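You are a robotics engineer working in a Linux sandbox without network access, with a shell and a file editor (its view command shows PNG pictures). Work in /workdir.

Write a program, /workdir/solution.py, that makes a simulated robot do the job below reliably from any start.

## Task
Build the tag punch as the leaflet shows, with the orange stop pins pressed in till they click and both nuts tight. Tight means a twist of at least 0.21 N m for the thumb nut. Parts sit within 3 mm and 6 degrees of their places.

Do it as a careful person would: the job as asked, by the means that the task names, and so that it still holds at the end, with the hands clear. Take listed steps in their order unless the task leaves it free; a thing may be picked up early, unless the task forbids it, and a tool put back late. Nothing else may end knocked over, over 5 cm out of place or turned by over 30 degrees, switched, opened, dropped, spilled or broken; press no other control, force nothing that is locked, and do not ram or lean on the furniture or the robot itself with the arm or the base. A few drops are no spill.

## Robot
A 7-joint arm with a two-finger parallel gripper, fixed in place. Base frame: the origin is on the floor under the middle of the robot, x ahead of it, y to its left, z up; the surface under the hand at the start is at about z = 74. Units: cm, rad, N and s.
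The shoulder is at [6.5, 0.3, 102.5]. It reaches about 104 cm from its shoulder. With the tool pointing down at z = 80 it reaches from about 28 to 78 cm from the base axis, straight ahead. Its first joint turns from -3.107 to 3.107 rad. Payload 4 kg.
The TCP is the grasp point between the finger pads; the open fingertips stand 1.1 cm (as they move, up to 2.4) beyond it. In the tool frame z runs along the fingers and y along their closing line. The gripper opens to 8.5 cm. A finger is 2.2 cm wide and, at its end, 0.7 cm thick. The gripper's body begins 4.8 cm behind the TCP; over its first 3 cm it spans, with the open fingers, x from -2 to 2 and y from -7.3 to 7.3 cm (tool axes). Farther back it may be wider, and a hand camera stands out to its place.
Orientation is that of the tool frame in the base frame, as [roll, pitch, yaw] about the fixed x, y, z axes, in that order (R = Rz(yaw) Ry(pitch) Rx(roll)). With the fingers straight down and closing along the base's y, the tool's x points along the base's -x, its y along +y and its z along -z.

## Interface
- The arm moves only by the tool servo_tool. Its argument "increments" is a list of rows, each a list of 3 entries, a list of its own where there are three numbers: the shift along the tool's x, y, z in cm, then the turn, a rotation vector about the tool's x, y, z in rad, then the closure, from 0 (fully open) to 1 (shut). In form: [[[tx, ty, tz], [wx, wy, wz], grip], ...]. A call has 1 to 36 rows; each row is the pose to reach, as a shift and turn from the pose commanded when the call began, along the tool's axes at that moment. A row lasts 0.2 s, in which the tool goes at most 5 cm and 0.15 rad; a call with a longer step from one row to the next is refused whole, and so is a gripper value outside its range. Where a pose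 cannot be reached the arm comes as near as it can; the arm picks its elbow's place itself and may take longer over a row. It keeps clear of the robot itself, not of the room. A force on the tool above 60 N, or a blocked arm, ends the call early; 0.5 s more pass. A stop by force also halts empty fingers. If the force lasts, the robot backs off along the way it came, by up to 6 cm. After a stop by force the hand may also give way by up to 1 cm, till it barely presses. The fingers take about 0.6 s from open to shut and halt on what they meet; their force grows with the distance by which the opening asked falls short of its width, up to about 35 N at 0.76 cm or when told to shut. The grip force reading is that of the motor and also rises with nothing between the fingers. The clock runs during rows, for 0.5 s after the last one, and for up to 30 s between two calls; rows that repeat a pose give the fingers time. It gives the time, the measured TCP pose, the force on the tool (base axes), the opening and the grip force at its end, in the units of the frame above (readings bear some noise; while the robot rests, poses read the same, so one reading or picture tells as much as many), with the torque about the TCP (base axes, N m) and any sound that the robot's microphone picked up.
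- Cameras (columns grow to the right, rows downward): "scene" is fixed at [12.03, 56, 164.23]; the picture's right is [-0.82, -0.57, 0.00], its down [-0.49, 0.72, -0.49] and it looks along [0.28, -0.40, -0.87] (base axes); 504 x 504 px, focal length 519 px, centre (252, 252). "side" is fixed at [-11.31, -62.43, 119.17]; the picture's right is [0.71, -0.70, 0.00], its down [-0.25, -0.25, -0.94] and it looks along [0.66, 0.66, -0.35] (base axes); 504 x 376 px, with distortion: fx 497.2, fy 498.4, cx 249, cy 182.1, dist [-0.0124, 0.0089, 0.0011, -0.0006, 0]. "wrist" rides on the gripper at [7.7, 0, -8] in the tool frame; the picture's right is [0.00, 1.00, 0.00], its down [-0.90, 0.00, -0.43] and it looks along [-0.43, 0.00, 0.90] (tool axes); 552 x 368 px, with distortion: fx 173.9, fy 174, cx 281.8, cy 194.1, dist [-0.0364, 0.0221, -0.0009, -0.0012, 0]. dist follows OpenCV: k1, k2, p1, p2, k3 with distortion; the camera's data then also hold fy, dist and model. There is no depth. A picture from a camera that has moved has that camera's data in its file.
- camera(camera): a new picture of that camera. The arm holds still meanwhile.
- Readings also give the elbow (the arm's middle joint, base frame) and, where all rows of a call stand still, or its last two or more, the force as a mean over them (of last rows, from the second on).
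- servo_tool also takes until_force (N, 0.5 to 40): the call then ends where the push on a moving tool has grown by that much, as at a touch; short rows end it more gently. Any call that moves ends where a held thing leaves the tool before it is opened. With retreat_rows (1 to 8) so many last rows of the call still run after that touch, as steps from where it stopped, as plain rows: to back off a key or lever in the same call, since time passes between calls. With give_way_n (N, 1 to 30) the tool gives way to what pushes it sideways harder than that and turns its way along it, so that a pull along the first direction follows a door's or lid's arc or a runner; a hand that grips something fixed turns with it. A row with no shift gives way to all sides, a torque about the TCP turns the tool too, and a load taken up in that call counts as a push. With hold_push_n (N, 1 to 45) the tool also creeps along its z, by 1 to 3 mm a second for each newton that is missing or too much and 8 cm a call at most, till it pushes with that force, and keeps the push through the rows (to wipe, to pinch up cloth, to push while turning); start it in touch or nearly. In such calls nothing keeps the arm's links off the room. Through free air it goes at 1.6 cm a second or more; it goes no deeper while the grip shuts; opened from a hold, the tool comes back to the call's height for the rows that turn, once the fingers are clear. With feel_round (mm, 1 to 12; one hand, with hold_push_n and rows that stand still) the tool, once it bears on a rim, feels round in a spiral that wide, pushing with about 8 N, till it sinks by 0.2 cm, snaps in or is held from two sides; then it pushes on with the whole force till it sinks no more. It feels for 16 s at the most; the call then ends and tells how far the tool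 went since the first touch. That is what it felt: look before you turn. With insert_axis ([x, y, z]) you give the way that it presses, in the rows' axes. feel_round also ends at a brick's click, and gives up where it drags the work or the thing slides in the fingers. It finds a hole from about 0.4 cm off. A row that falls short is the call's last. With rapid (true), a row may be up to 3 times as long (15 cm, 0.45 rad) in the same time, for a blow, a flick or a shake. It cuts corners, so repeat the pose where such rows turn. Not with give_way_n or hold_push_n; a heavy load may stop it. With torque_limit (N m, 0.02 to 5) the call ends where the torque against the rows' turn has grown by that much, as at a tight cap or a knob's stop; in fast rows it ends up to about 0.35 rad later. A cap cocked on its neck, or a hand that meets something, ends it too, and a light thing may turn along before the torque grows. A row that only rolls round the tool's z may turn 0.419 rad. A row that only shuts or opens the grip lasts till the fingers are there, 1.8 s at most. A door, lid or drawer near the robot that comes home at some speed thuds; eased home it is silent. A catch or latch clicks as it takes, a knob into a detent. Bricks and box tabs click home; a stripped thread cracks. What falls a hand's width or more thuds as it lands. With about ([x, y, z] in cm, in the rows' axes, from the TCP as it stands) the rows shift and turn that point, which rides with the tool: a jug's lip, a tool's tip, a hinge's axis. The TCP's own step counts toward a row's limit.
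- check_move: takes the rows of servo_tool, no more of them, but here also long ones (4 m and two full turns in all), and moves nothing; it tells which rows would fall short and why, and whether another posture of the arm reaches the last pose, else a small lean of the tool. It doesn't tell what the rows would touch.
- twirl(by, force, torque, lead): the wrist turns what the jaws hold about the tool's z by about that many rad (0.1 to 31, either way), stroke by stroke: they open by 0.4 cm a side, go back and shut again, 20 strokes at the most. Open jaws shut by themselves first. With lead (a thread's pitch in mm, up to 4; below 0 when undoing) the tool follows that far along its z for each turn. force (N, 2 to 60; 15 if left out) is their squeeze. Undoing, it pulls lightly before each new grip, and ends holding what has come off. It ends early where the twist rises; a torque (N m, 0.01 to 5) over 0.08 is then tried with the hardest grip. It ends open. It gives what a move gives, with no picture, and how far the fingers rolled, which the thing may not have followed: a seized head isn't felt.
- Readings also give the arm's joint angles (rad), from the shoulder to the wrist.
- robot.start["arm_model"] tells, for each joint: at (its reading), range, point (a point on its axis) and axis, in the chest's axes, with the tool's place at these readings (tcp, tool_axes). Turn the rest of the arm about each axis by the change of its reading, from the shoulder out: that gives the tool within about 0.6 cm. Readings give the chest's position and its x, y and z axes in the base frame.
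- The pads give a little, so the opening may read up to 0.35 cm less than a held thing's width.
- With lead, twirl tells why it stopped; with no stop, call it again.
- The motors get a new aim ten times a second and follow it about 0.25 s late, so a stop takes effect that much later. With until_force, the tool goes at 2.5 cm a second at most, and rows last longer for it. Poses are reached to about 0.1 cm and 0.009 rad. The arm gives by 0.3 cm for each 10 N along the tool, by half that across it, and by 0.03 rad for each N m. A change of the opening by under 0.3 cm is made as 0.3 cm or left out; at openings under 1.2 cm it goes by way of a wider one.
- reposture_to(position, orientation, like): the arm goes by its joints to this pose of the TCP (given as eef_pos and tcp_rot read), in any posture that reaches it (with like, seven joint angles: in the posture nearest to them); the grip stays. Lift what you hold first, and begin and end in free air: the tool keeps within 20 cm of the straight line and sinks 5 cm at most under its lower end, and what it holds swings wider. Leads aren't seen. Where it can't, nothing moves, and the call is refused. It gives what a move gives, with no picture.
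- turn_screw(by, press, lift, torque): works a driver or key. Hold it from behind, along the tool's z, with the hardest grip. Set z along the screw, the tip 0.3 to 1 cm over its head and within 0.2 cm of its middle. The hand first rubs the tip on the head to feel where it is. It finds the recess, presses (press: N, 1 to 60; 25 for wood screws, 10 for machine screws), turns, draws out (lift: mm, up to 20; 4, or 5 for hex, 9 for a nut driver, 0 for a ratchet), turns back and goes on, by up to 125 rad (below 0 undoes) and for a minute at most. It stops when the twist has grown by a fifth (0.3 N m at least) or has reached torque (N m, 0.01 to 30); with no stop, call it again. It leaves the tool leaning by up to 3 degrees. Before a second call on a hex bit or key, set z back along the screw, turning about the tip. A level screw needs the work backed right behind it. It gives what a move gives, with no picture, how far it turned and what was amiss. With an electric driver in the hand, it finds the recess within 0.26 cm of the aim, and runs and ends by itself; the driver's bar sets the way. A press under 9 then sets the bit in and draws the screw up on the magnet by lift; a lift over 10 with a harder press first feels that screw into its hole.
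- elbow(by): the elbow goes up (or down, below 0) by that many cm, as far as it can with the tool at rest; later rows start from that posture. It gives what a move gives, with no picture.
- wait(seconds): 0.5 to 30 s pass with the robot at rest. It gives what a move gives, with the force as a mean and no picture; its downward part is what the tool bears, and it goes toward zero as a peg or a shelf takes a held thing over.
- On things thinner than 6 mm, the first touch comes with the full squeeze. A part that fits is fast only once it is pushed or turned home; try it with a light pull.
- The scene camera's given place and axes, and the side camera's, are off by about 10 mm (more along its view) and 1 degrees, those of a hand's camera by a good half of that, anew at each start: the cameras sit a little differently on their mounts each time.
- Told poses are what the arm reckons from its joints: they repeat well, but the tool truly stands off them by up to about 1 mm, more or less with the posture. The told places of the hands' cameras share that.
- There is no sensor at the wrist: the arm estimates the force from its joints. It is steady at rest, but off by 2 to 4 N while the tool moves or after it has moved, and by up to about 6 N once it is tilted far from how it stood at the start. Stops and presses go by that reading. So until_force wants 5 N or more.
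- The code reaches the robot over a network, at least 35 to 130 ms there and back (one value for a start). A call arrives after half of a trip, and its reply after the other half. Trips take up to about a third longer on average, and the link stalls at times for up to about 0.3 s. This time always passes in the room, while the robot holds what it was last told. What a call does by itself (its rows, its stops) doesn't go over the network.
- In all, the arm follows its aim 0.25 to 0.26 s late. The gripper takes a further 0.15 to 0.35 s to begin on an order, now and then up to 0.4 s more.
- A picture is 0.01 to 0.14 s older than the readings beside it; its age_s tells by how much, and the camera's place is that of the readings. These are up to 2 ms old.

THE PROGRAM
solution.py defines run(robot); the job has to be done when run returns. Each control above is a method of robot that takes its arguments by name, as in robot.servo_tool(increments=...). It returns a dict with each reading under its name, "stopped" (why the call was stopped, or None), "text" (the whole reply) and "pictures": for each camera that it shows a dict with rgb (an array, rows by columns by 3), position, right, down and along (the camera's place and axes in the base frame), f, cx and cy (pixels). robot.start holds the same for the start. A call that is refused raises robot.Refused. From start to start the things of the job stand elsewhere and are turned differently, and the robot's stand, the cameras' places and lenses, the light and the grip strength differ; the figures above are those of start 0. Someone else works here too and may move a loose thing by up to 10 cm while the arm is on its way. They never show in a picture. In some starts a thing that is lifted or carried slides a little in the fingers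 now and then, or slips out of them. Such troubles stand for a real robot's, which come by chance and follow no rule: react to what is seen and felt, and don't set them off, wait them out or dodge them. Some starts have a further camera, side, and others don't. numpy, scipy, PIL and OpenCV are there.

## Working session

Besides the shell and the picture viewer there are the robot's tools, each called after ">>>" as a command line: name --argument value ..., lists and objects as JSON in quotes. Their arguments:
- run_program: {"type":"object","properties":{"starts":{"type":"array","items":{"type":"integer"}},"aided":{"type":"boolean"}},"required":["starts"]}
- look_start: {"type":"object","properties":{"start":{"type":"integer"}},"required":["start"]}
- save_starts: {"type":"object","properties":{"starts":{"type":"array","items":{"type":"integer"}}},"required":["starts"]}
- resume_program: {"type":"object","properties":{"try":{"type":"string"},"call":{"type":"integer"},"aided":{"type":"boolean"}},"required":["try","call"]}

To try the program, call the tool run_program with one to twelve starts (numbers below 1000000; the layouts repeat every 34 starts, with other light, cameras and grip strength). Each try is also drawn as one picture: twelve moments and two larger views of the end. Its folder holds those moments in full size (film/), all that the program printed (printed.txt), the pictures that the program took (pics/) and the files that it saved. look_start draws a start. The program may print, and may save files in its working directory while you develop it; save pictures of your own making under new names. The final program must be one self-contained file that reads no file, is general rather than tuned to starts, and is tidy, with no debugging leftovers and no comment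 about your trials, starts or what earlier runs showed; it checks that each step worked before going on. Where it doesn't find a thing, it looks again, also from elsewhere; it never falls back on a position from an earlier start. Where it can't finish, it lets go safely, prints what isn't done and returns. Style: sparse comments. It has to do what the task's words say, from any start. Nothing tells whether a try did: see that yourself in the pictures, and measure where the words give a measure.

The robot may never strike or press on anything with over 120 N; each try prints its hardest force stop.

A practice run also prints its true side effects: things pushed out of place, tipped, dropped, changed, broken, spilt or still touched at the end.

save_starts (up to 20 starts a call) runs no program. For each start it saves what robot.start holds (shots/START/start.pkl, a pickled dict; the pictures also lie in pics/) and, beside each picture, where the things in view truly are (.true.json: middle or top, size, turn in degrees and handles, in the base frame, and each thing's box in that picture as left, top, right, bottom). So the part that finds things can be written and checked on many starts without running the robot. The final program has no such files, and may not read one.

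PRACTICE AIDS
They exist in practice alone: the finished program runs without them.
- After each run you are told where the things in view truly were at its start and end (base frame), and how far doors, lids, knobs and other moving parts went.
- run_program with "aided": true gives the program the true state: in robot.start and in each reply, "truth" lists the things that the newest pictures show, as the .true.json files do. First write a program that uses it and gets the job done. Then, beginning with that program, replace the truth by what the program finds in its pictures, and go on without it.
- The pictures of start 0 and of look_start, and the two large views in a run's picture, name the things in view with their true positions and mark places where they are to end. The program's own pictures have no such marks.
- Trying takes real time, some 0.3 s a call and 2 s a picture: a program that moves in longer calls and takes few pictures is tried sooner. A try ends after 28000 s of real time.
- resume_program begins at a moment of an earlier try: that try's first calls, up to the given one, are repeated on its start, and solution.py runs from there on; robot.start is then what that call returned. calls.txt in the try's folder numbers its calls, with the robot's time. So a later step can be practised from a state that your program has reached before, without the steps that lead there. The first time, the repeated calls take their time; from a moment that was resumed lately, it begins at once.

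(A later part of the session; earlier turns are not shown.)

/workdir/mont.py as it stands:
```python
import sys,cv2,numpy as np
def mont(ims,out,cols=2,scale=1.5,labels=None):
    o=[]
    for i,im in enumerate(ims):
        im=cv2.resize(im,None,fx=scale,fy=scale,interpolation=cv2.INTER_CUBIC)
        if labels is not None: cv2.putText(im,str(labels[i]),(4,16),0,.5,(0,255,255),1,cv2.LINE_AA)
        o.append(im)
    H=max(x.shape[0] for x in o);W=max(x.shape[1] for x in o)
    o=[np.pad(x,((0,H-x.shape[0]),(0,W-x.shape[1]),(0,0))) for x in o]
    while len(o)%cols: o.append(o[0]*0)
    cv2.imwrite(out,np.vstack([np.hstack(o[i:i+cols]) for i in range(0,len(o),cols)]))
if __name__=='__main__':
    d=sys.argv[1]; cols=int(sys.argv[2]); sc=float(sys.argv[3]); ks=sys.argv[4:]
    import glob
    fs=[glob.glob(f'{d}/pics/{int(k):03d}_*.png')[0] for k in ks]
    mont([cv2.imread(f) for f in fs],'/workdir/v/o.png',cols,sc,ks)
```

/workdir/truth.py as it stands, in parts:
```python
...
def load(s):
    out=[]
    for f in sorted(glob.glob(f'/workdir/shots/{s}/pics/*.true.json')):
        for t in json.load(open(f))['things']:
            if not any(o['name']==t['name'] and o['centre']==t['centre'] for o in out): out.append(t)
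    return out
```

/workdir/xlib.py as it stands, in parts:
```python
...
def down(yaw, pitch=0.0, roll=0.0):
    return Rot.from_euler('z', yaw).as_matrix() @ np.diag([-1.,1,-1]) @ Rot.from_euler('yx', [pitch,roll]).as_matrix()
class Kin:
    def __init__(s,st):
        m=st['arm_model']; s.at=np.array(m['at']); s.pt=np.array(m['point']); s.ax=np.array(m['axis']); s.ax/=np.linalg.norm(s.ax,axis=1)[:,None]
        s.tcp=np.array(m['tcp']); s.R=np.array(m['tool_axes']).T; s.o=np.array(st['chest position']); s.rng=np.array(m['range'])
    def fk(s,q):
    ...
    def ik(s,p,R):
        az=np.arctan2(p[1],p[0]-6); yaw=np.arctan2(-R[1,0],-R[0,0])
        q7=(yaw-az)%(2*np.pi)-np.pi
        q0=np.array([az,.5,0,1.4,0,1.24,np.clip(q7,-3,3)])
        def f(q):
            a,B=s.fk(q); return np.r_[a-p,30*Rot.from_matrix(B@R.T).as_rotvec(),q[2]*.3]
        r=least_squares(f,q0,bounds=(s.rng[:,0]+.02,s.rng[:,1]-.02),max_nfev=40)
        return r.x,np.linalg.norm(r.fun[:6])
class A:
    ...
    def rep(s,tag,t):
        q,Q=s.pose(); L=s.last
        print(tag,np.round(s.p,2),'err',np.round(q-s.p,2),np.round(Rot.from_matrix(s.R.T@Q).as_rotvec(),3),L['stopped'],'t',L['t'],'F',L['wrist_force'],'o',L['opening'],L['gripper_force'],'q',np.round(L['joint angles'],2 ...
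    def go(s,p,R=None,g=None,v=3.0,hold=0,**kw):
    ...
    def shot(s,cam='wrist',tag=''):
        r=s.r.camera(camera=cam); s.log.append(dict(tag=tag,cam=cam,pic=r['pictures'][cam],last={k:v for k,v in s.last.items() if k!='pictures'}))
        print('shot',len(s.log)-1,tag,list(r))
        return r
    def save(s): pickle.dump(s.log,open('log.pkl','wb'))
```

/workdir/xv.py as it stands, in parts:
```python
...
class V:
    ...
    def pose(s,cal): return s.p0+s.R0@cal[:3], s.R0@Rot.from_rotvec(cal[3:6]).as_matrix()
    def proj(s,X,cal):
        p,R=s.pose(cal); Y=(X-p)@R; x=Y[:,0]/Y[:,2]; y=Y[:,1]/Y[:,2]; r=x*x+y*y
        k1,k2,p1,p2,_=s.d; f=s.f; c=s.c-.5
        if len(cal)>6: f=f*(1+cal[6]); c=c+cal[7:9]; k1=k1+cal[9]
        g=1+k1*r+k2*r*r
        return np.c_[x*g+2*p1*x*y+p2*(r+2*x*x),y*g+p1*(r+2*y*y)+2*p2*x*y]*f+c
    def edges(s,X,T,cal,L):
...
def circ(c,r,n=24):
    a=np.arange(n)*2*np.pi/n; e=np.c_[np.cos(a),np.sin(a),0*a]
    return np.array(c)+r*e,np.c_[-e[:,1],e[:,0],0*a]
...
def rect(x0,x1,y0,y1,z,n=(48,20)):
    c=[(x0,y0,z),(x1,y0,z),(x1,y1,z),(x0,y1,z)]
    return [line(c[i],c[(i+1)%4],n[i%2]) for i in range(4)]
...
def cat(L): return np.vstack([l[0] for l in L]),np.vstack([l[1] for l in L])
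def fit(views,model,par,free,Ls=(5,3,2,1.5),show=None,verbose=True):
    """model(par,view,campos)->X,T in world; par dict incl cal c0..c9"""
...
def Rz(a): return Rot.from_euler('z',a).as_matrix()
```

```bash
cd /workdir; cat > g2.py <<'E'
from xv import *
import mont
L=pickle.load(open('runs/006_start0/log.pkl','rb')); pb=pickle.load(open('p_base.pkl','rb'))
cal=np.array([pb[f'c{i}'] for i in range(6)])
C=dict(nut=(28.3,10.2,74.6),button=(43.4,25.9,75),collar=(42.3,30.1,74.5),washer=(57.6,40.2,75.3),punch=(29.9,-1.4,77),pin=(55,-8.5,79),spring=(58.5,12.4,75.4))
ims=[]
for t,c in C.items():
    for l in [l for l in L if l['tag']==t][:4]:
        v=V(l['pic']); u=v.proj(np.array([c]),cal)[0]
        ims.append(cv2.getRectSubPix(v.rgb[...,::-1].copy(),(100,64),(round(u[0])+.5,round(u[1])+.5)))
mont.mont(ims,'v/o.png',4,4)
E
python3 g2.py
```

```text
(no output)
```

View /workdir/v/o.png

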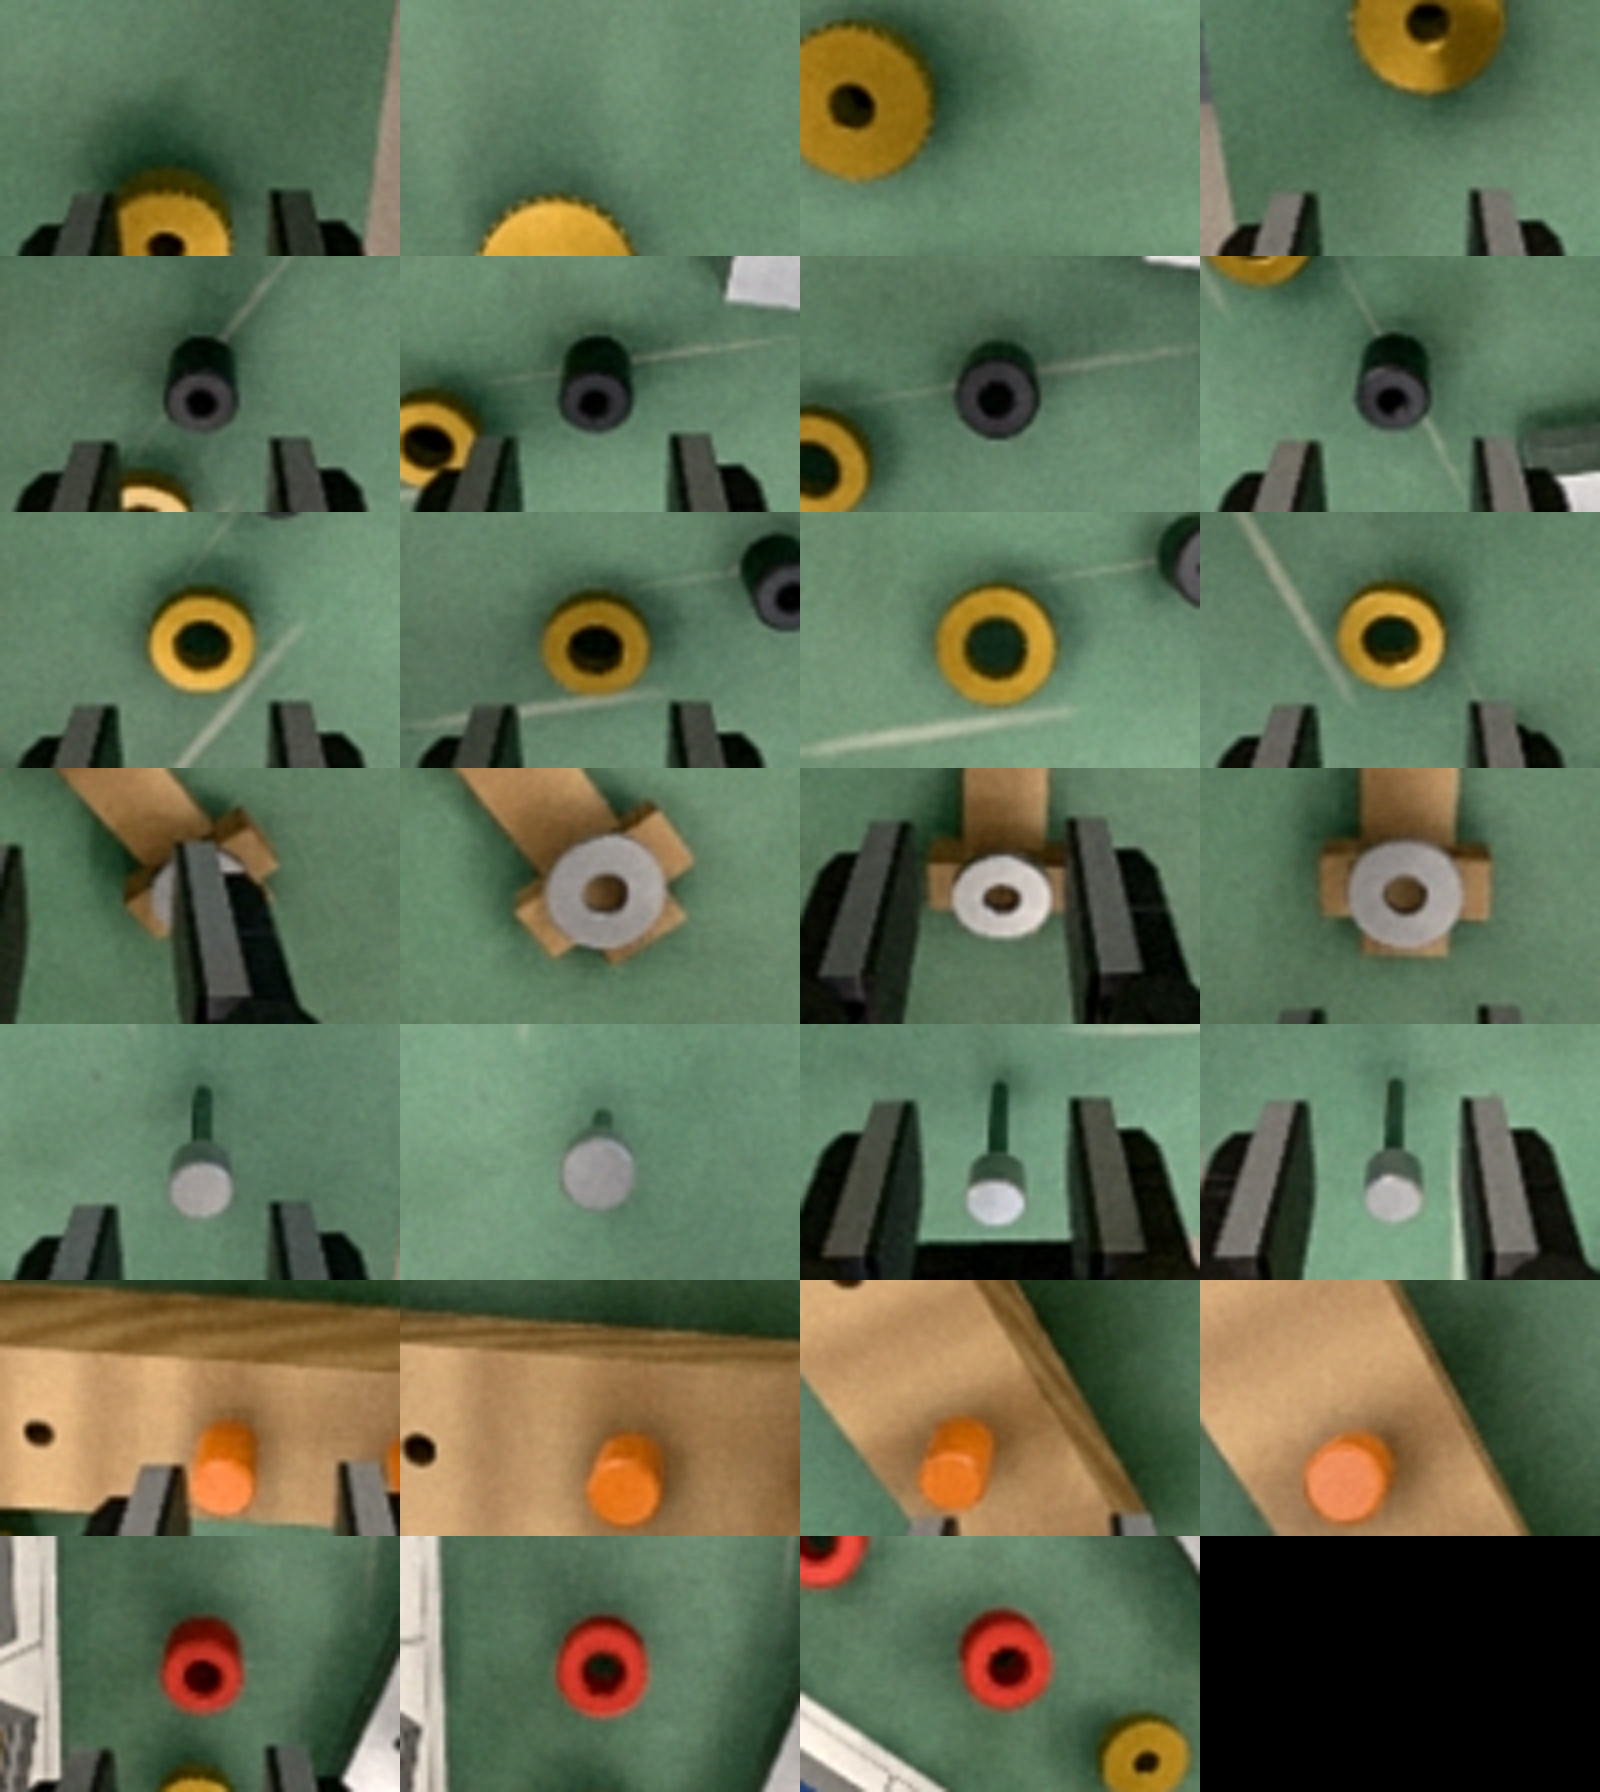

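```bash
cd /workdir; cat > g3.py <<'E'
from xv import *
import mont
L=pickle.load(open('runs/006_start0/log.pkl','rb')); pb=pickle.load(open('p_base.pkl','rb'))
cal={f'c{i}':pb[f'c{i}'] for i in range(6)}
def vs(*t): return [V(l['pic']) for l in L if l['tag'] in t]
def ring(p,i,cam):
    c=np.array([p['x'],p['y'],74+p['h']]); E=[circ(c,p['r'],32)]
    if p['ri']: E.append(circ(c,p['ri'],16))
    return cat(E)
for t,x,y,h,r,ri in [('nut',27.9,14.0,1.2,1.5,.4),('button',43.3,26,1.8,.8,.35),('collar',42.2,30.2,.8,1.2,.65),('washer',57.5,40.3,1.5,1.2,.42),('punch',29.8,-1.4,4.8,.65,0),('pin',55.3,-7.8,5.6,.65,0),('spring',58.4,12.5,2.4,1.4,.65)]:
    print(t); p=dict(cal,x=x,y=y,h=h,r=r,ri=ri); W=vs(t)
    best=max(((np.mean([np.sum(abs(((v.proj(X,np.array(list(cal.values())))-q)*n).sum(1))[ok]<1) for v in W for X,T in [ring(dict(p,x=x+a,y=y+b,h=h+c),0,0)] for q,n,ok in [v.edges(X,T,np.array(list(cal.values())),3)]]),a,b,c) for a in np.arange(-1,1.1,.2) for b in np.arange(-1,1.1,.2) for c in ((-.6,-.3,0,.3) if t=='pin' else (0,))))
    p['x']+=best[1];p['y']+=best[2];p['h']+=best[3]
    fit(W,ring,p,['x','y','h','r']+(['ri'] if ri else []),Ls=(2,2,1.5))
def plate(p,i,cam):
    R=Rz(p['a'])@Rot.from_euler('yx',[p.get('ty',0),p.get('tx',0)]).as_matrix(); t=np.array([p['x'],p['y'],74+p['h']])
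    E=rect(-p['l'],p['l'],-p['w'],p['w'],0,(48,10))
    for s in (-1,1): E.append(circ([s*p['qx'],0,0],p['qr'],16))
    if p['br']:
        for s in (-1,0,1): E.append(circ([s*p['bx'],0,0],p['br'],16))
    X,T=cat(E); return X@R.T+t,T@R.T
for t,x,y,h,a,br,ty in [('dplate',39.0,40.5,2,3,.85,0),('dplate',38.6,48.3,2,3,.3,0),('splate',39.2,-19.2,2,15,.3,0),('splate',49.6,-29.7,2.2,-31,0,.12)]:
    p=dict(cal,x=x,y=y,h=h,a=np.radians(a),l=9.7,w=2,qx=7.8,qr=.65,bx=4.2,br=br,ty=ty); W=vs(t)
    p=fit(W,plate,p,['x','y','h','a','ty','tx'],Ls=(6,4,3,2),verbose=False)
    fit(W,plate,p,['x','y','h','a','ty','tx','l','w','qx','qr']+(['bx','br'] if br else []),Ls=(2,1.5))
c=np.array(list(cal.values()))
def ortho(v,z,x0,x1,y0,y1,res):
    xs,ys=np.meshgrid(np.arange(x0,x1,res),np.arange(y1,y0,-res)); X=np.c_[xs.ravel(),ys.ravel(),np.full(xs.size,z)]
    u=v.proj(X,c).reshape(*xs.shape,2).astype(np.float32); im=cv2.remap(v.rgb[...,::-1].copy(),u[...,0],u[...,1],cv2.INTER_CUBIC)
    for x in range(int(np.ceil(x0/5))*5,int(x1),5): cv2.putText(im,'|%d'%x,(int((x-x0)/res)-2,12),0,.4,(255,255,255))
    for y in range(int(np.ceil(y0/5))*5,int(y1),5): cv2.putText(im,'_%d'%y,(0,int((y1-y)/res)),0,.4,(255,255,255))
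    return im
W=vs('block'); W2=vs('washer'); W3=vs('splate')
mont.mont([ortho(W[0],78,34,62,-18,-2,.04),ortho(W[3],78,34,62,-18,-2,.04),ortho(W2[3],75.1,48,66,30,44,.035),ortho(W3[1],75.2,28,62,-34,-14,.05)],'v/o.png',2,1)
E
python3 g3.py
```

```text
nut
med [0.15, 0.4, 0.24, 0.31, 0.33]
x=29.0148(0.003) y=12.9394(0.003) h=1.4551(0.008) r=1.4768(0.002) ri=0.4357(0.004)
button
med [0.22, 0.35, 0.28, 0.3, 0.31]
x=43.2634(0.004) y=25.9352(0.003) h=1.7323(0.010) r=0.7852(0.004) ri=0.3417(0.003)
collar
med [0.19, 0.13, 0.18, 0.15, 0.24]
x=42.1524(0.003) y=30.1682(0.002) h=0.7131(0.008) r=1.1762(0.002) ri=0.6396(0.003)
washer
med [0.29, 0.16, 0.14, 0.15, 0.08]
x=57.4756(0.003) y=40.2161(0.007) h=1.4644(0.012) r=1.1842(0.003) ri=0.4376(0.003)
punch
med [0.13, 0.32, 0.29, 0.23, 0.4]
x=29.8314(0.004) y=-1.3875(0.004) h=4.7384(0.006) r=0.6243(0.003)
pin
med [0.41, 0.45, 1.36, 0.33]
x=55.5372(0.008) y=-8.6486(0.015) h=5.9826(0.034) r=0.6343(0.006)
spring
med [0.18, 0.2, 0.21]
x=58.3717(0.006) y=12.5531(0.014) h=2.1681(0.040) r=1.3842(0.006) ri=0.6600(0.006)
med [0.1, 0.12, 0.21, 0.11, 0.13, 0.13]
x=39.0047(0.002) y=40.4578(0.001) h=1.9524(0.005) a=0.0514(0.000) ty=0.0015(0.001) tx=0.0050(0.003) l=9.7284(0.004) w=2.0286(0.002) qx=7.8125(0.004) qr=0.6021(0.002) bx=4.1781(0.003) br=0.8290(0.002)
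med [0.13, 0.13, 0.25, 0.19, 0.19, 0.17]
x=38.5951(0.003) y=48.2665(0.002) h=1.9148(0.006) a=0.0514(0.000) ty=0.0008(0.001) tx=-0.0053(0.003) l=9.7215(0.005) w=1.9873(0.002) qx=7.8087(0.004) qr=0.6372(0.002) bx=4.1794(0.004) br=0.2781(0.002)
med [0.1, 0.13, 0.14, 0.11, 0.1, 0.18]
x=39.2626(0.003) y=-19.1665(0.002) h=2.0005(0.005) a=0.2556(0.000) ty=0.0014(0.001) tx=0.0045(0.003) l=9.6833(0.005) w=2.0022(0.002) qx=7.7852(0.004) qr=0.6121(0.003) bx=4.1652(0.004) br=0.3311(0.002)
med [0.16, 0.17, 0.13, 0.17, 0.13, 0.19]
x=49.6878(0.003) y=-29.7776(0.003) h=2.1032(0.006) a=-0.5532(0.000) ty=0.0842(0.001) tx=0.0851(0.003) l=9.6895(0.005) w=1.9971(0.002) qx=7.8065(0.004) qr=0.6294(0.002)
```

View /workdir/v/o.png

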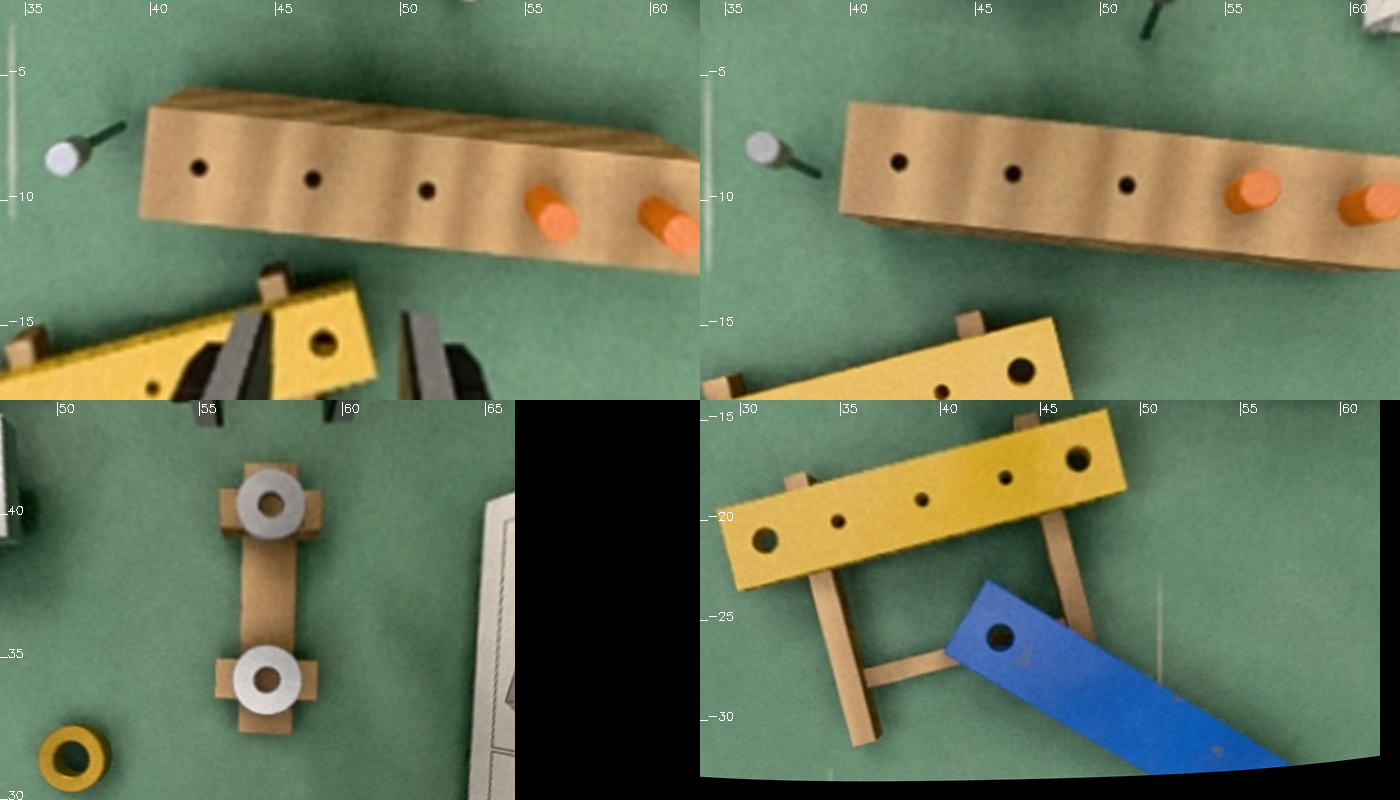

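```bash
cd /workdir; cat > xe.py <<'E'
from xlib import *
from xv import *
pb=pickle.load(open('/workdir/p_base.pkl','rb')); CAL={f'c{i}':pb[f'c{i}'] for i in range(6)}
def ext(w): return np.sqrt(5.715**2-(w/2-.5)**2)-3.27
def G(w): return float(np.clip(1-w/8.5,0,1))
def ring(p,i,cam):
    c=np.array([p['x'],p['y'],74+p['h']]); E=[circ(c,p['r'],32)]
    if p['ri']: E.append(circ(c,p['ri'],16))
    return cat(E)
def plate(p,i,cam):
    R=Rz(p['a'])@Rot.from_euler('yx',[p.get('ty',0),p.get('tx',0)]).as_matrix(); t=np.array([p['x'],p['y'],74+p['h']])
    E=rect(-9.7,9.7,-2,2,0,(48,10))
    for s in (-1,1): E.append(circ([s*7.8,0,0],.63,16))
    X,T=cat(E); return X@R.T+t,T@R.T
def basem(p,i,cam):
    R=Rz(p['a']); t=np.array([p['x'],p['y'],74+p['h']])
    E=rect(-10,10,-4.6,4.6,0)
    for s in (-1,1): E.append(circ([s*7.8,-.6,9.94],.3,16))
    X,T=cat(E); return X@R.T+t,T@R.T
K=dict(nut=(1.5,.43,1.5),button=(.79,.34,1.8),collar=(1.18,.64,.75),washer=(1.19,.44,1.5),punch=(.63,0,4.78),pin=(.64,0,6.0),spring=(1.39,.66,2.35))
class B(A):
    base=dict(CAL,x=46.969,y=12.175,a=-1.8534,h=2.18)
    def rep(s,tag,t):
        q,Q=s.pose(); L=s.last
        if s.verb: print(' ',tag,np.round(q,2),'err',np.round(q-s.p,2),'F',L['wrist_force'],'T',L['ft_torque'],'o',L['opening'],L['gripper_force'],'t',L['t'])
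    verb=False
    def say(s,tag):
        L=s.last; x=[l for l in L['text'].split('\n') if l.split(':')[0] not in ('t','eef_pos','tcp_rot','wrist_force','ft_torque','opening','gripper_force','joint angles','elbow','chest position','chest axes') and not l.startswith('joints allow')]
        print('  >',tag,L['eef_pos'],'F',L['wrist_force'],'T',L['ft_torque'],'o',L['opening'],L['gripper_force'],'t',L['t'],[l[:230].replace('the force on the tool changed by as much as was asked; the commanded pose now lies on the row\'s line, as far along as the tool got','TOUCH') for l in x])
    def go(s,p,R=None,g=None,v=3.0,hold=0,**kw):
        if R is None: R=s.R
        if g is not None: s.g=g
        d=s.R.T@(np.array(p)-s.p); w=Rot.from_matrix(s.R.T@R).as_rotvec()
        n=int(min(36-hold,max(1,np.ceil(np.linalg.norm(d)/v),np.ceil(np.linalg.norm(w)/0.14))))
        rows=[[list(d*min(k,n)/n),list(w*min(k,n)/n),s.g] for k in range(1,n+1+hold)]
        s.last=s.r.servo_tool(increments=rows,**kw)
        s.p,s.R=np.array(p,float),R
        if s.last['stopped'] or kw:
            if s.last['stopped'] or 'until_force' not in kw: s.p=s.pose()[0]
            s.say(str(kw))
    def jump(s,p,R):
        q,e=s.k.ik(np.array(p,float),R)
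        s.last=s.r.reposture_to(position=list(map(float,p)),orientation=list(Rot.from_matrix(R).as_euler('xyz')),like=list(q)); s.p,s.R=np.array(p,float),R
    def exact(s,p,R=None):
        s.go(p,R)
        for i in range(4):
            e=np.array(p)-s.pose()[0]
            if np.hypot(*e[:2])<.025: break
            s.go(s.p+e*[.7,.7,0])
    def view(s,tag=''):
        r=s.r.camera(camera='wrist'); s.log.append(dict(tag=tag,pic=r['pictures']['wrist'],last={k:v for k,v in s.last.items() if k!='pictures'})); return V(r['pictures']['wrist'])
    def over(s,xy,yaw,z=97):
        s.go([*s.p[:2],max(z,s.p[2])]); s.go([*xy,z],down(yaw),v=4)
    def pick(s,kind,xy,yaw,tip,grip=1.0):
        r,ri,h=K[kind]; s.over(xy,yaw); z=74+h+6
        s.go([*(np.array(xy)-down(yaw)[:2,0]*5),z],g=G(2*r+1.6)); v1=s.view(kind); s.go([*xy,z-1.5]); v2=s.view(kind)
        p=fit([v1,v2],ring,dict(CAL,x=xy[0],y=xy[1],h=h,r=r,ri=ri),['x','y','h'],Ls=(4,3,2,1.5),verbose=False); print(kind,round(p['x'],3),round(p['y'],3),round(p['h'],3))
        s.exact([p['x'],p['y'],74+tip+ext(2*r)]); s.go(s.p,g=grip); s.say('grip'); q=s.pose()[0]
        s.off=np.array([p['x'],p['y']])-q[:2]; s.off=(s.off@s.R[:2,0]); s.dz=q[2]-74
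        s.go(s.p+[0,0,6]); s.view(kind+'_held'); s.say('held')
    def site(s,x,y):
        b=s.base; return (Rz(b['a'])@[x,y,0])[:2]+[b['x'],b['y']]
    def rebase(s):
        s.base=fit([s.view('base')],basem,s.base,['x','y','a'],Ls=(3,2,1.5),verbose=False); print('base',[round(s.base[k],3) for k in 'xyah'])
E
cat > solution.py <<'E'
import sys; sys.path.insert(0,'/workdir')
from xe import *
def run(robot):
    a=B(robot)
    try:
        a.jump([45,12,100],down(np.pi)); Y=a.base['a']+np.pi
        for xy,sx,err in (((43.26,25.94),-4.2,0),((36.7,5.55),0,.08),((35.7,11.75),4.2,.2)):
            a.pick('button',xy,2.86,1.15)
            yaw=Y+np.pi*(sx<0); a.over(a.site(sx,-.6),yaw,92); a.rebase()
            t=a.site(sx,-.6)-a.off*a.R[:2,0]+err*a.R[:2,0]; z=a.dz+76.2
            a.exact([*t,z+.4]); a.view('pre'); print('aim',t,z)
            a.go([*t,z-1.1],v=.15,until_force=6); a.view('post')
            if a.pose()[0][2]>z-.5: a.go(a.p,hold=3,hold_push_n=8,feel_round=3)
            a.go(a.p,g=G(2.6)); a.go(a.p+[0,0,3]); a.view('done')
        for xy,sx,err in (((55.6,-10),-4,0),((60.2,-10.45),4,.1)):
            a.pick('pin',xy,4.6,4.6)
            a.over(a.site(sx,3.1),Y+np.pi*(sx<0),92); a.rebase()
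            t=a.site(sx,3.1)-a.off*a.R[:2,0]+err*a.R[:2,0]; z=a.dz-4+76.2
            a.exact([*t,z+2]); a.view('pre'); print('aim',t,z)
            a.go([*t,z-.2],v=.15,until_force=6); a.view('post')
            a.go(a.p,hold=3,hold_push_n=25,feel_round=3); a.view('post')
            a.go(a.p,g=G(2.4)); a.go(a.p+[0,0,3]); a.view('done')
        a.over(a.p[:2],Y)
    finally: a.save()
E
```

```text
(no output)
```

>>> run_program --starts '[0]'

```text
start 0: the program ran to its end; ended at 195 s after 141 calls; force stops 0; side effects: none; picture: runs/007_start0/film.png
truly, at the start (base frame, cm): punch base middle [47.1, 12.1, 80.1], turned -106.0 degrees; die plate middle [39.1, 40.4, 75.6], turned 3.0 degrees; stripper plate middle [39.2, -19.3, 75.6], turned 15.0 degrees; punch plate middle [38.7, 48.2, 75.6], turned 3.0 degrees; head plate middle [49.6, -29.8, 75.6], turned -31.0 degrees; die button middle [43.4, 25.9, 74.9], turned -74.0 degrees; hole punch middle [29.9, -1.4, 76.4], turned -9.0 degrees; die button middle [36.8, 5.5, 74.9], turned -19.0 degrees; hole punch middle [36.9, -8.1, 76.4], turned -45.0 degrees; die button middle [35.8, 11.7, 74.9], turned 170.0 degrees; hole punch middle [52.7, -1.5, 76.4], turned 91.0 degrees; spacer collar middle [42.3, 30.1, 74.4], turned -177.0 degrees; rubber spring middle [58.5, 5.4, 75.2], turned -40.0 degrees; washer middle [57.6, 40.2, 75.3], turned -91.0 degrees; spacer collar middle [50.4, 31.3, 74.4], turned 1.0 degrees; rubber spring middle [58.5, 12.4, 75.2], turned -116.0 degrees
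truly, at the end (base frame, cm): punch base middle [45.2, 11.9, 80.1], turned -118.0 degrees; die plate middle [39.1, 40.4, 75.6], turned 3.0 degrees; stripper plate middle [39.2, -19.3, 75.6], turned 15.0 degrees; punch plate middle [38.7, 48.2, 75.6], turned 3.0 degrees; head plate middle [49.6, -29.8, 75.6], turned -31.0 degrees; die button middle [46.6, 15.8, 76.1], turned 4.0 degrees; hole punch middle [29.9, -1.4, 76.4], turned -9.0 degrees; die button middle [44.7, 12.3, 76.6], turned -133.0 degrees; hole punch middle [36.9, -8.1, 76.4], turned -45.0 degrees; die button middle [42.7, 8.5, 76.1], turned 69.0 degrees; hole punch middle [52.7, -1.5, 76.4], turned 91.0 degrees; spacer collar middle [42.3, 30.1, 74.4], turned -177.0 degrees; rubber spring middle [58.5, 5.4, 75.2], turned -40.0 degrees; washer middle [57.6, 40.2, 75.3], turned -91.0 degrees; spacer collar middle [50.4, 31.3, 74.4], turned 1.0 degrees; rubber spring middle [58.5, 12.4, 75.2], turned -116.0 degrees
 2.0] T [-0.04, 0.04, 0.04] o 1.6 34.5 t 56.4 ['stopped in row 8: TOUCH']
  > {'hold_push_n': 8, 'feel_round': 3} [46.45, 12.74, 79.27] F [1.8, -0.3, 1.1] T [0.11, 0.22, 0.13] o 1.6 34.9 t 71.5 ['mean force: [-0.14, 1.71, 9.78]', 'the tool went since the first touch: [0.07, 0.4, -0.41]', 'stopped in row 4: it sank and bears again, or is held from two sides; the commanded pose is now the measured one']
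button 35.771 11.724 1.74
  > grip [35.77, 11.77, 77.4] F [0.6, 0.4, 2.6] T [-0.03, 0.16, 0.16] o 1.6 34.8 t 87.3 ['mean force: [0.7, 0.27, 2.73]']
  > held [35.54, 11.66, 83.38] F [0.1, -0.5, 0.2] T [0.12, 0.08, -0.12] o 1.6 34.1 t 88.4 []
base [np.float64(46.987), np.float64(12.159), np.float64(-1.854), 2.18]
aim [45.18584393  8.11521082] 79.60000000000001
  > {'until_force': 6} [45.17, 8.26, 78.64] F [-1.4, 0.7, 4.1] T [0.14, -0.16, 0.23] o 1.6 34.5 t 101.3 ['stopped in row 11: TOUCH']
pin 55.399 -9.9 6.184
  > grip [56.31, -9.82, 81.04] F [-0.5, 0.0, 0.8] T [0.09, 0.01, 0.09] o 1.4 34.2 t 119.7 ['mean force: [-0.73, 0.06, 0.99]']
  > held [56.15, -9.83, 87.07] F [-0.3, 0.3, -0.5] T [0.02, -0.17, -0.04] o 1.4 35.1 t 120.8 []
base [np.float64(46.961), np.float64(12.159), np.float64(-1.855), 2.18]
aim [51.11007267 15.30217832] 79.24000000000001
  > {'until_force': 6} [39.74, 4.86, 80.91] F [-0.2, 0.7, 1.5] T [-0.03, 0.01, -0.02] o 1.4 34.8 t 131.1 ['stopped in row 3: TOUCH']
  > {'hold_push_n': 25, 'feel_round': 3} [39.3, 4.9, 78.82] F [-1.5, 0.0, 2.4] T [0.08, -0.19, 0.04] o 1.4 34.9 t 138.9 ['mean force: [-2.37, 1.7, 9.59]', 'the tool went since the first touch: [-0.44, -0.12, -0.97]', 'stopped in row 4: it sank and bears again, or is held from two sides; the commanded pose is now the measured one']
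pin 48.578 2.16 12.95
  > grip [38.32, 10.18, 81.49] F [-1.6, -0.3, 1.0] T [-0.01, -0.24, -0.01] o 0.0 28.4 t 156.2 ['mean force: [-1.63, -0.21, 1.11]']
  > held [38.05, 10.11, 87.45] F [-2.8, 0.4, 2.0] T [-0.04, -0.47, -0.05] o 0.0 27.8 t 158.0 []
base [np.float64(46.518), np.float64(11.477), np.float64(-1.903), 2.18]
aim [4.62143493e+01 3.93425602e-02] 79.69
  > {'until_force': 6} [28.0, 37.03, 91.74] F [-1.7, -1.4, 1.3] T [0.21, -0.26, 0.08] o 0.0 27.9 t 177.0 ['out of reach, approached as far as the arm can: row 13 (row 13: joint 6, 7 at its end (1 is at the shoulder); short by 0.9 cm and 0.0 rad)']
  > {'hold_push_n': 25, 'feel_round': 3} [28.35, 37.23, 83.75] F [-0.6, -0.3, 2.9] T [0.03, -0.08, 0.17] o 0.0 27.8 t 189.8 ['mean force: [-0.44, -0.2, 2.78]']
```

```bash
cd /workdir; d=$(ls -d runs/*|tail -1); cat $d/printed.txt; tail -2 $d/calls.txt
```

```text
button 43.27 25.928 1.72
  > grip [43.26, 25.9, 77.59] F [-0.6, 1.0, 2.7] T [-0.23, -0.16, 0.16] o 1.56 35.0 t 16.5 ['mean force: [-0.59, 1.0, 2.64]']
  > held [43.25, 25.87, 83.58] F [0.0, -0.4, 0.9] T [0.09, -0.09, 0.12] o 1.56 34.8 t 17.5 []
base [np.float64(46.989), np.float64(12.183), np.float64(-1.853), 2.18]
aim [47.58006622 16.3824018 ] 79.79
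  > {'until_force': 6} [47.62, 16.39, 78.8] F [-0.1, 0.8, 6.3] T [0.0, 0.18, 0.2] o 1.56 34.1 t 27.4 []
button 36.712 5.563 1.773
  > grip [36.71, 5.58, 77.61] F [-0.2, -0.2, 3.3] T [0.15, -0.02, 0.09] o 1.6 34.3 t 43.6 ['mean force: [-0.09, -0.07, 3.21]']
  > held [36.7, 5.6, 83.64] F [-0.5, 0.9, 1.3] T [-0.09, -0.08, -0.03] o 1.6 34.7 t 44.8 []
base [np.float64(46.965), np.float64(12.162), np.float64(-1.853), 2.18]
aim [46.36789239 12.25916071] 79.81
  > {'until_force': 6} [46.32, 12.26, 79.71] F [-0.6, 1.3, 2.0] T [-0.04, 0.04, 0.04] o 1.6 34.5 t 56.4 ['stopped in row 8: TOUCH']
  > {'hold_push_n': 8, 'feel_round': 3} [46.45, 12.74, 79.27] F [1.8, -0.3, 1.1] T [0.11, 0.22, 0.13] o 1.6 34.9 t 71.5 ['mean force: [-0.14, 1.71, 9.78]', 'the tool went since the first touch: [0.07, 0.4, -0.41]', 'stopped in row 4: it sank and bears again, or is held from two sides; the commanded pose is now the measured one']
button 35.771 11.724 1.74
  > grip [35.77, 11.77, 77.4] F [0.6, 0.4, 2.6] T [-0.03, 0.16, 0.16] o 1.6 34.8 t 87.3 ['mean force: [0.7, 0.27, 2.73]']
  > held [35.54, 11.66, 83.38] F [0.1, -0.5, 0.2] T [0.12, 0.08, -0.12] o 1.6 34.1 t 88.4 []
base [np.float64(46.987), np.float64(12.159), np.float64(-1.854), 2.18]
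aim [45.18584393  8.11521082] 79.60000000000001
  > {'until_force': 6} [45.17, 8.26, 78.64] F [-1.4, 0.7, 4.1] T [0.14, -0.16, 0.23] o 1.6 34.5 t 101.3 ['stopped in row 11: TOUCH']
pin 55.399 -9.9 6.184
  > grip [56.31, -9.82, 81.04] F [-0.5, 0.0, 0.8] T [0.09, 0.01, 0.09] o 1.4 34.2 t 119.7 ['mean force: [-0.73, 0.06, 0.99]']
  > held [56.15, -9.83, 87.07] F [-0.3, 0.3, -0.5] T [0.02, -0.17, -0.04] o 1.4 35.1 t 120.8 []
base [np.float64(46.961), np.float64(12.159), np.float64(-1.855), 2.18]
aim [51.11007267 15.30217832] 79.24000000000001
  > {'until_force': 6} [39.74, 4.86, 80.91] F [-0.2, 0.7, 1.5] T [-0.03, 0.01, -0.02] o 1.4 34.8 t 131.1 ['stopped in row 3: TOUCH']
  > {'hold_push_n': 25, 'feel_round': 3} [39.3, 4.9, 78.82] F [-1.5, 0.0, 2.4] T [0.08, -0.19, 0.04] o 1.4 34.9 t 138.9 ['mean force: [-2.37, 1.7, 9.59]', 'the tool went since the first touch: [-0.44, -0.12, -0.97]', 'stopped in row 4: it sank and bears again, or is held from two sides; the commanded pose is now the measured one']
pin 48.578 2.16 12.95
  > grip [38.32, 10.18, 81.49] F [-1.6, -0.3, 1.0] T [-0.01, -0.24, -0.01] o 0.0 28.4 t 156.2 ['mean force: [-1.63, -0.21, 1.11]']
  > held [38.05, 10.11, 87.45] F [-2.8, 0.4, 2.0] T [-0.04, -0.47, -0.05] o 0.0 27.8 t 158.0 []
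base [np.float64(46.518), np.float64(11.477), np.float64(-1.903), 2.18]
aim [4.62143493e+01 3.93425602e-02] 79.69
  > {'until_force': 6} [28.0, 37.03, 91.74] F [-1.7, -1.4, 1.3] T [0.21, -0.26, 0.08] o 0.0 27.9 t 177.0 ['out of reach, approached as far as the arm can: row 13 (row 13: joint 6, 7 at its end (1 is at the shoulder); short by 0.9 cm and 0.0 rad)']
  > {'hold_push_n': 25, 'feel_round': 3} [28.35, 37.23, 83.75] F [-0.6, -0.3, 2.9] T [0.03, -0.08, 0.17] o 0.0 27.8 t 189.8 ['mean force: [-0.44, -0.2, 2.78]']
140 193.7 s servo_tool
141 194.5 s servo_tool
```

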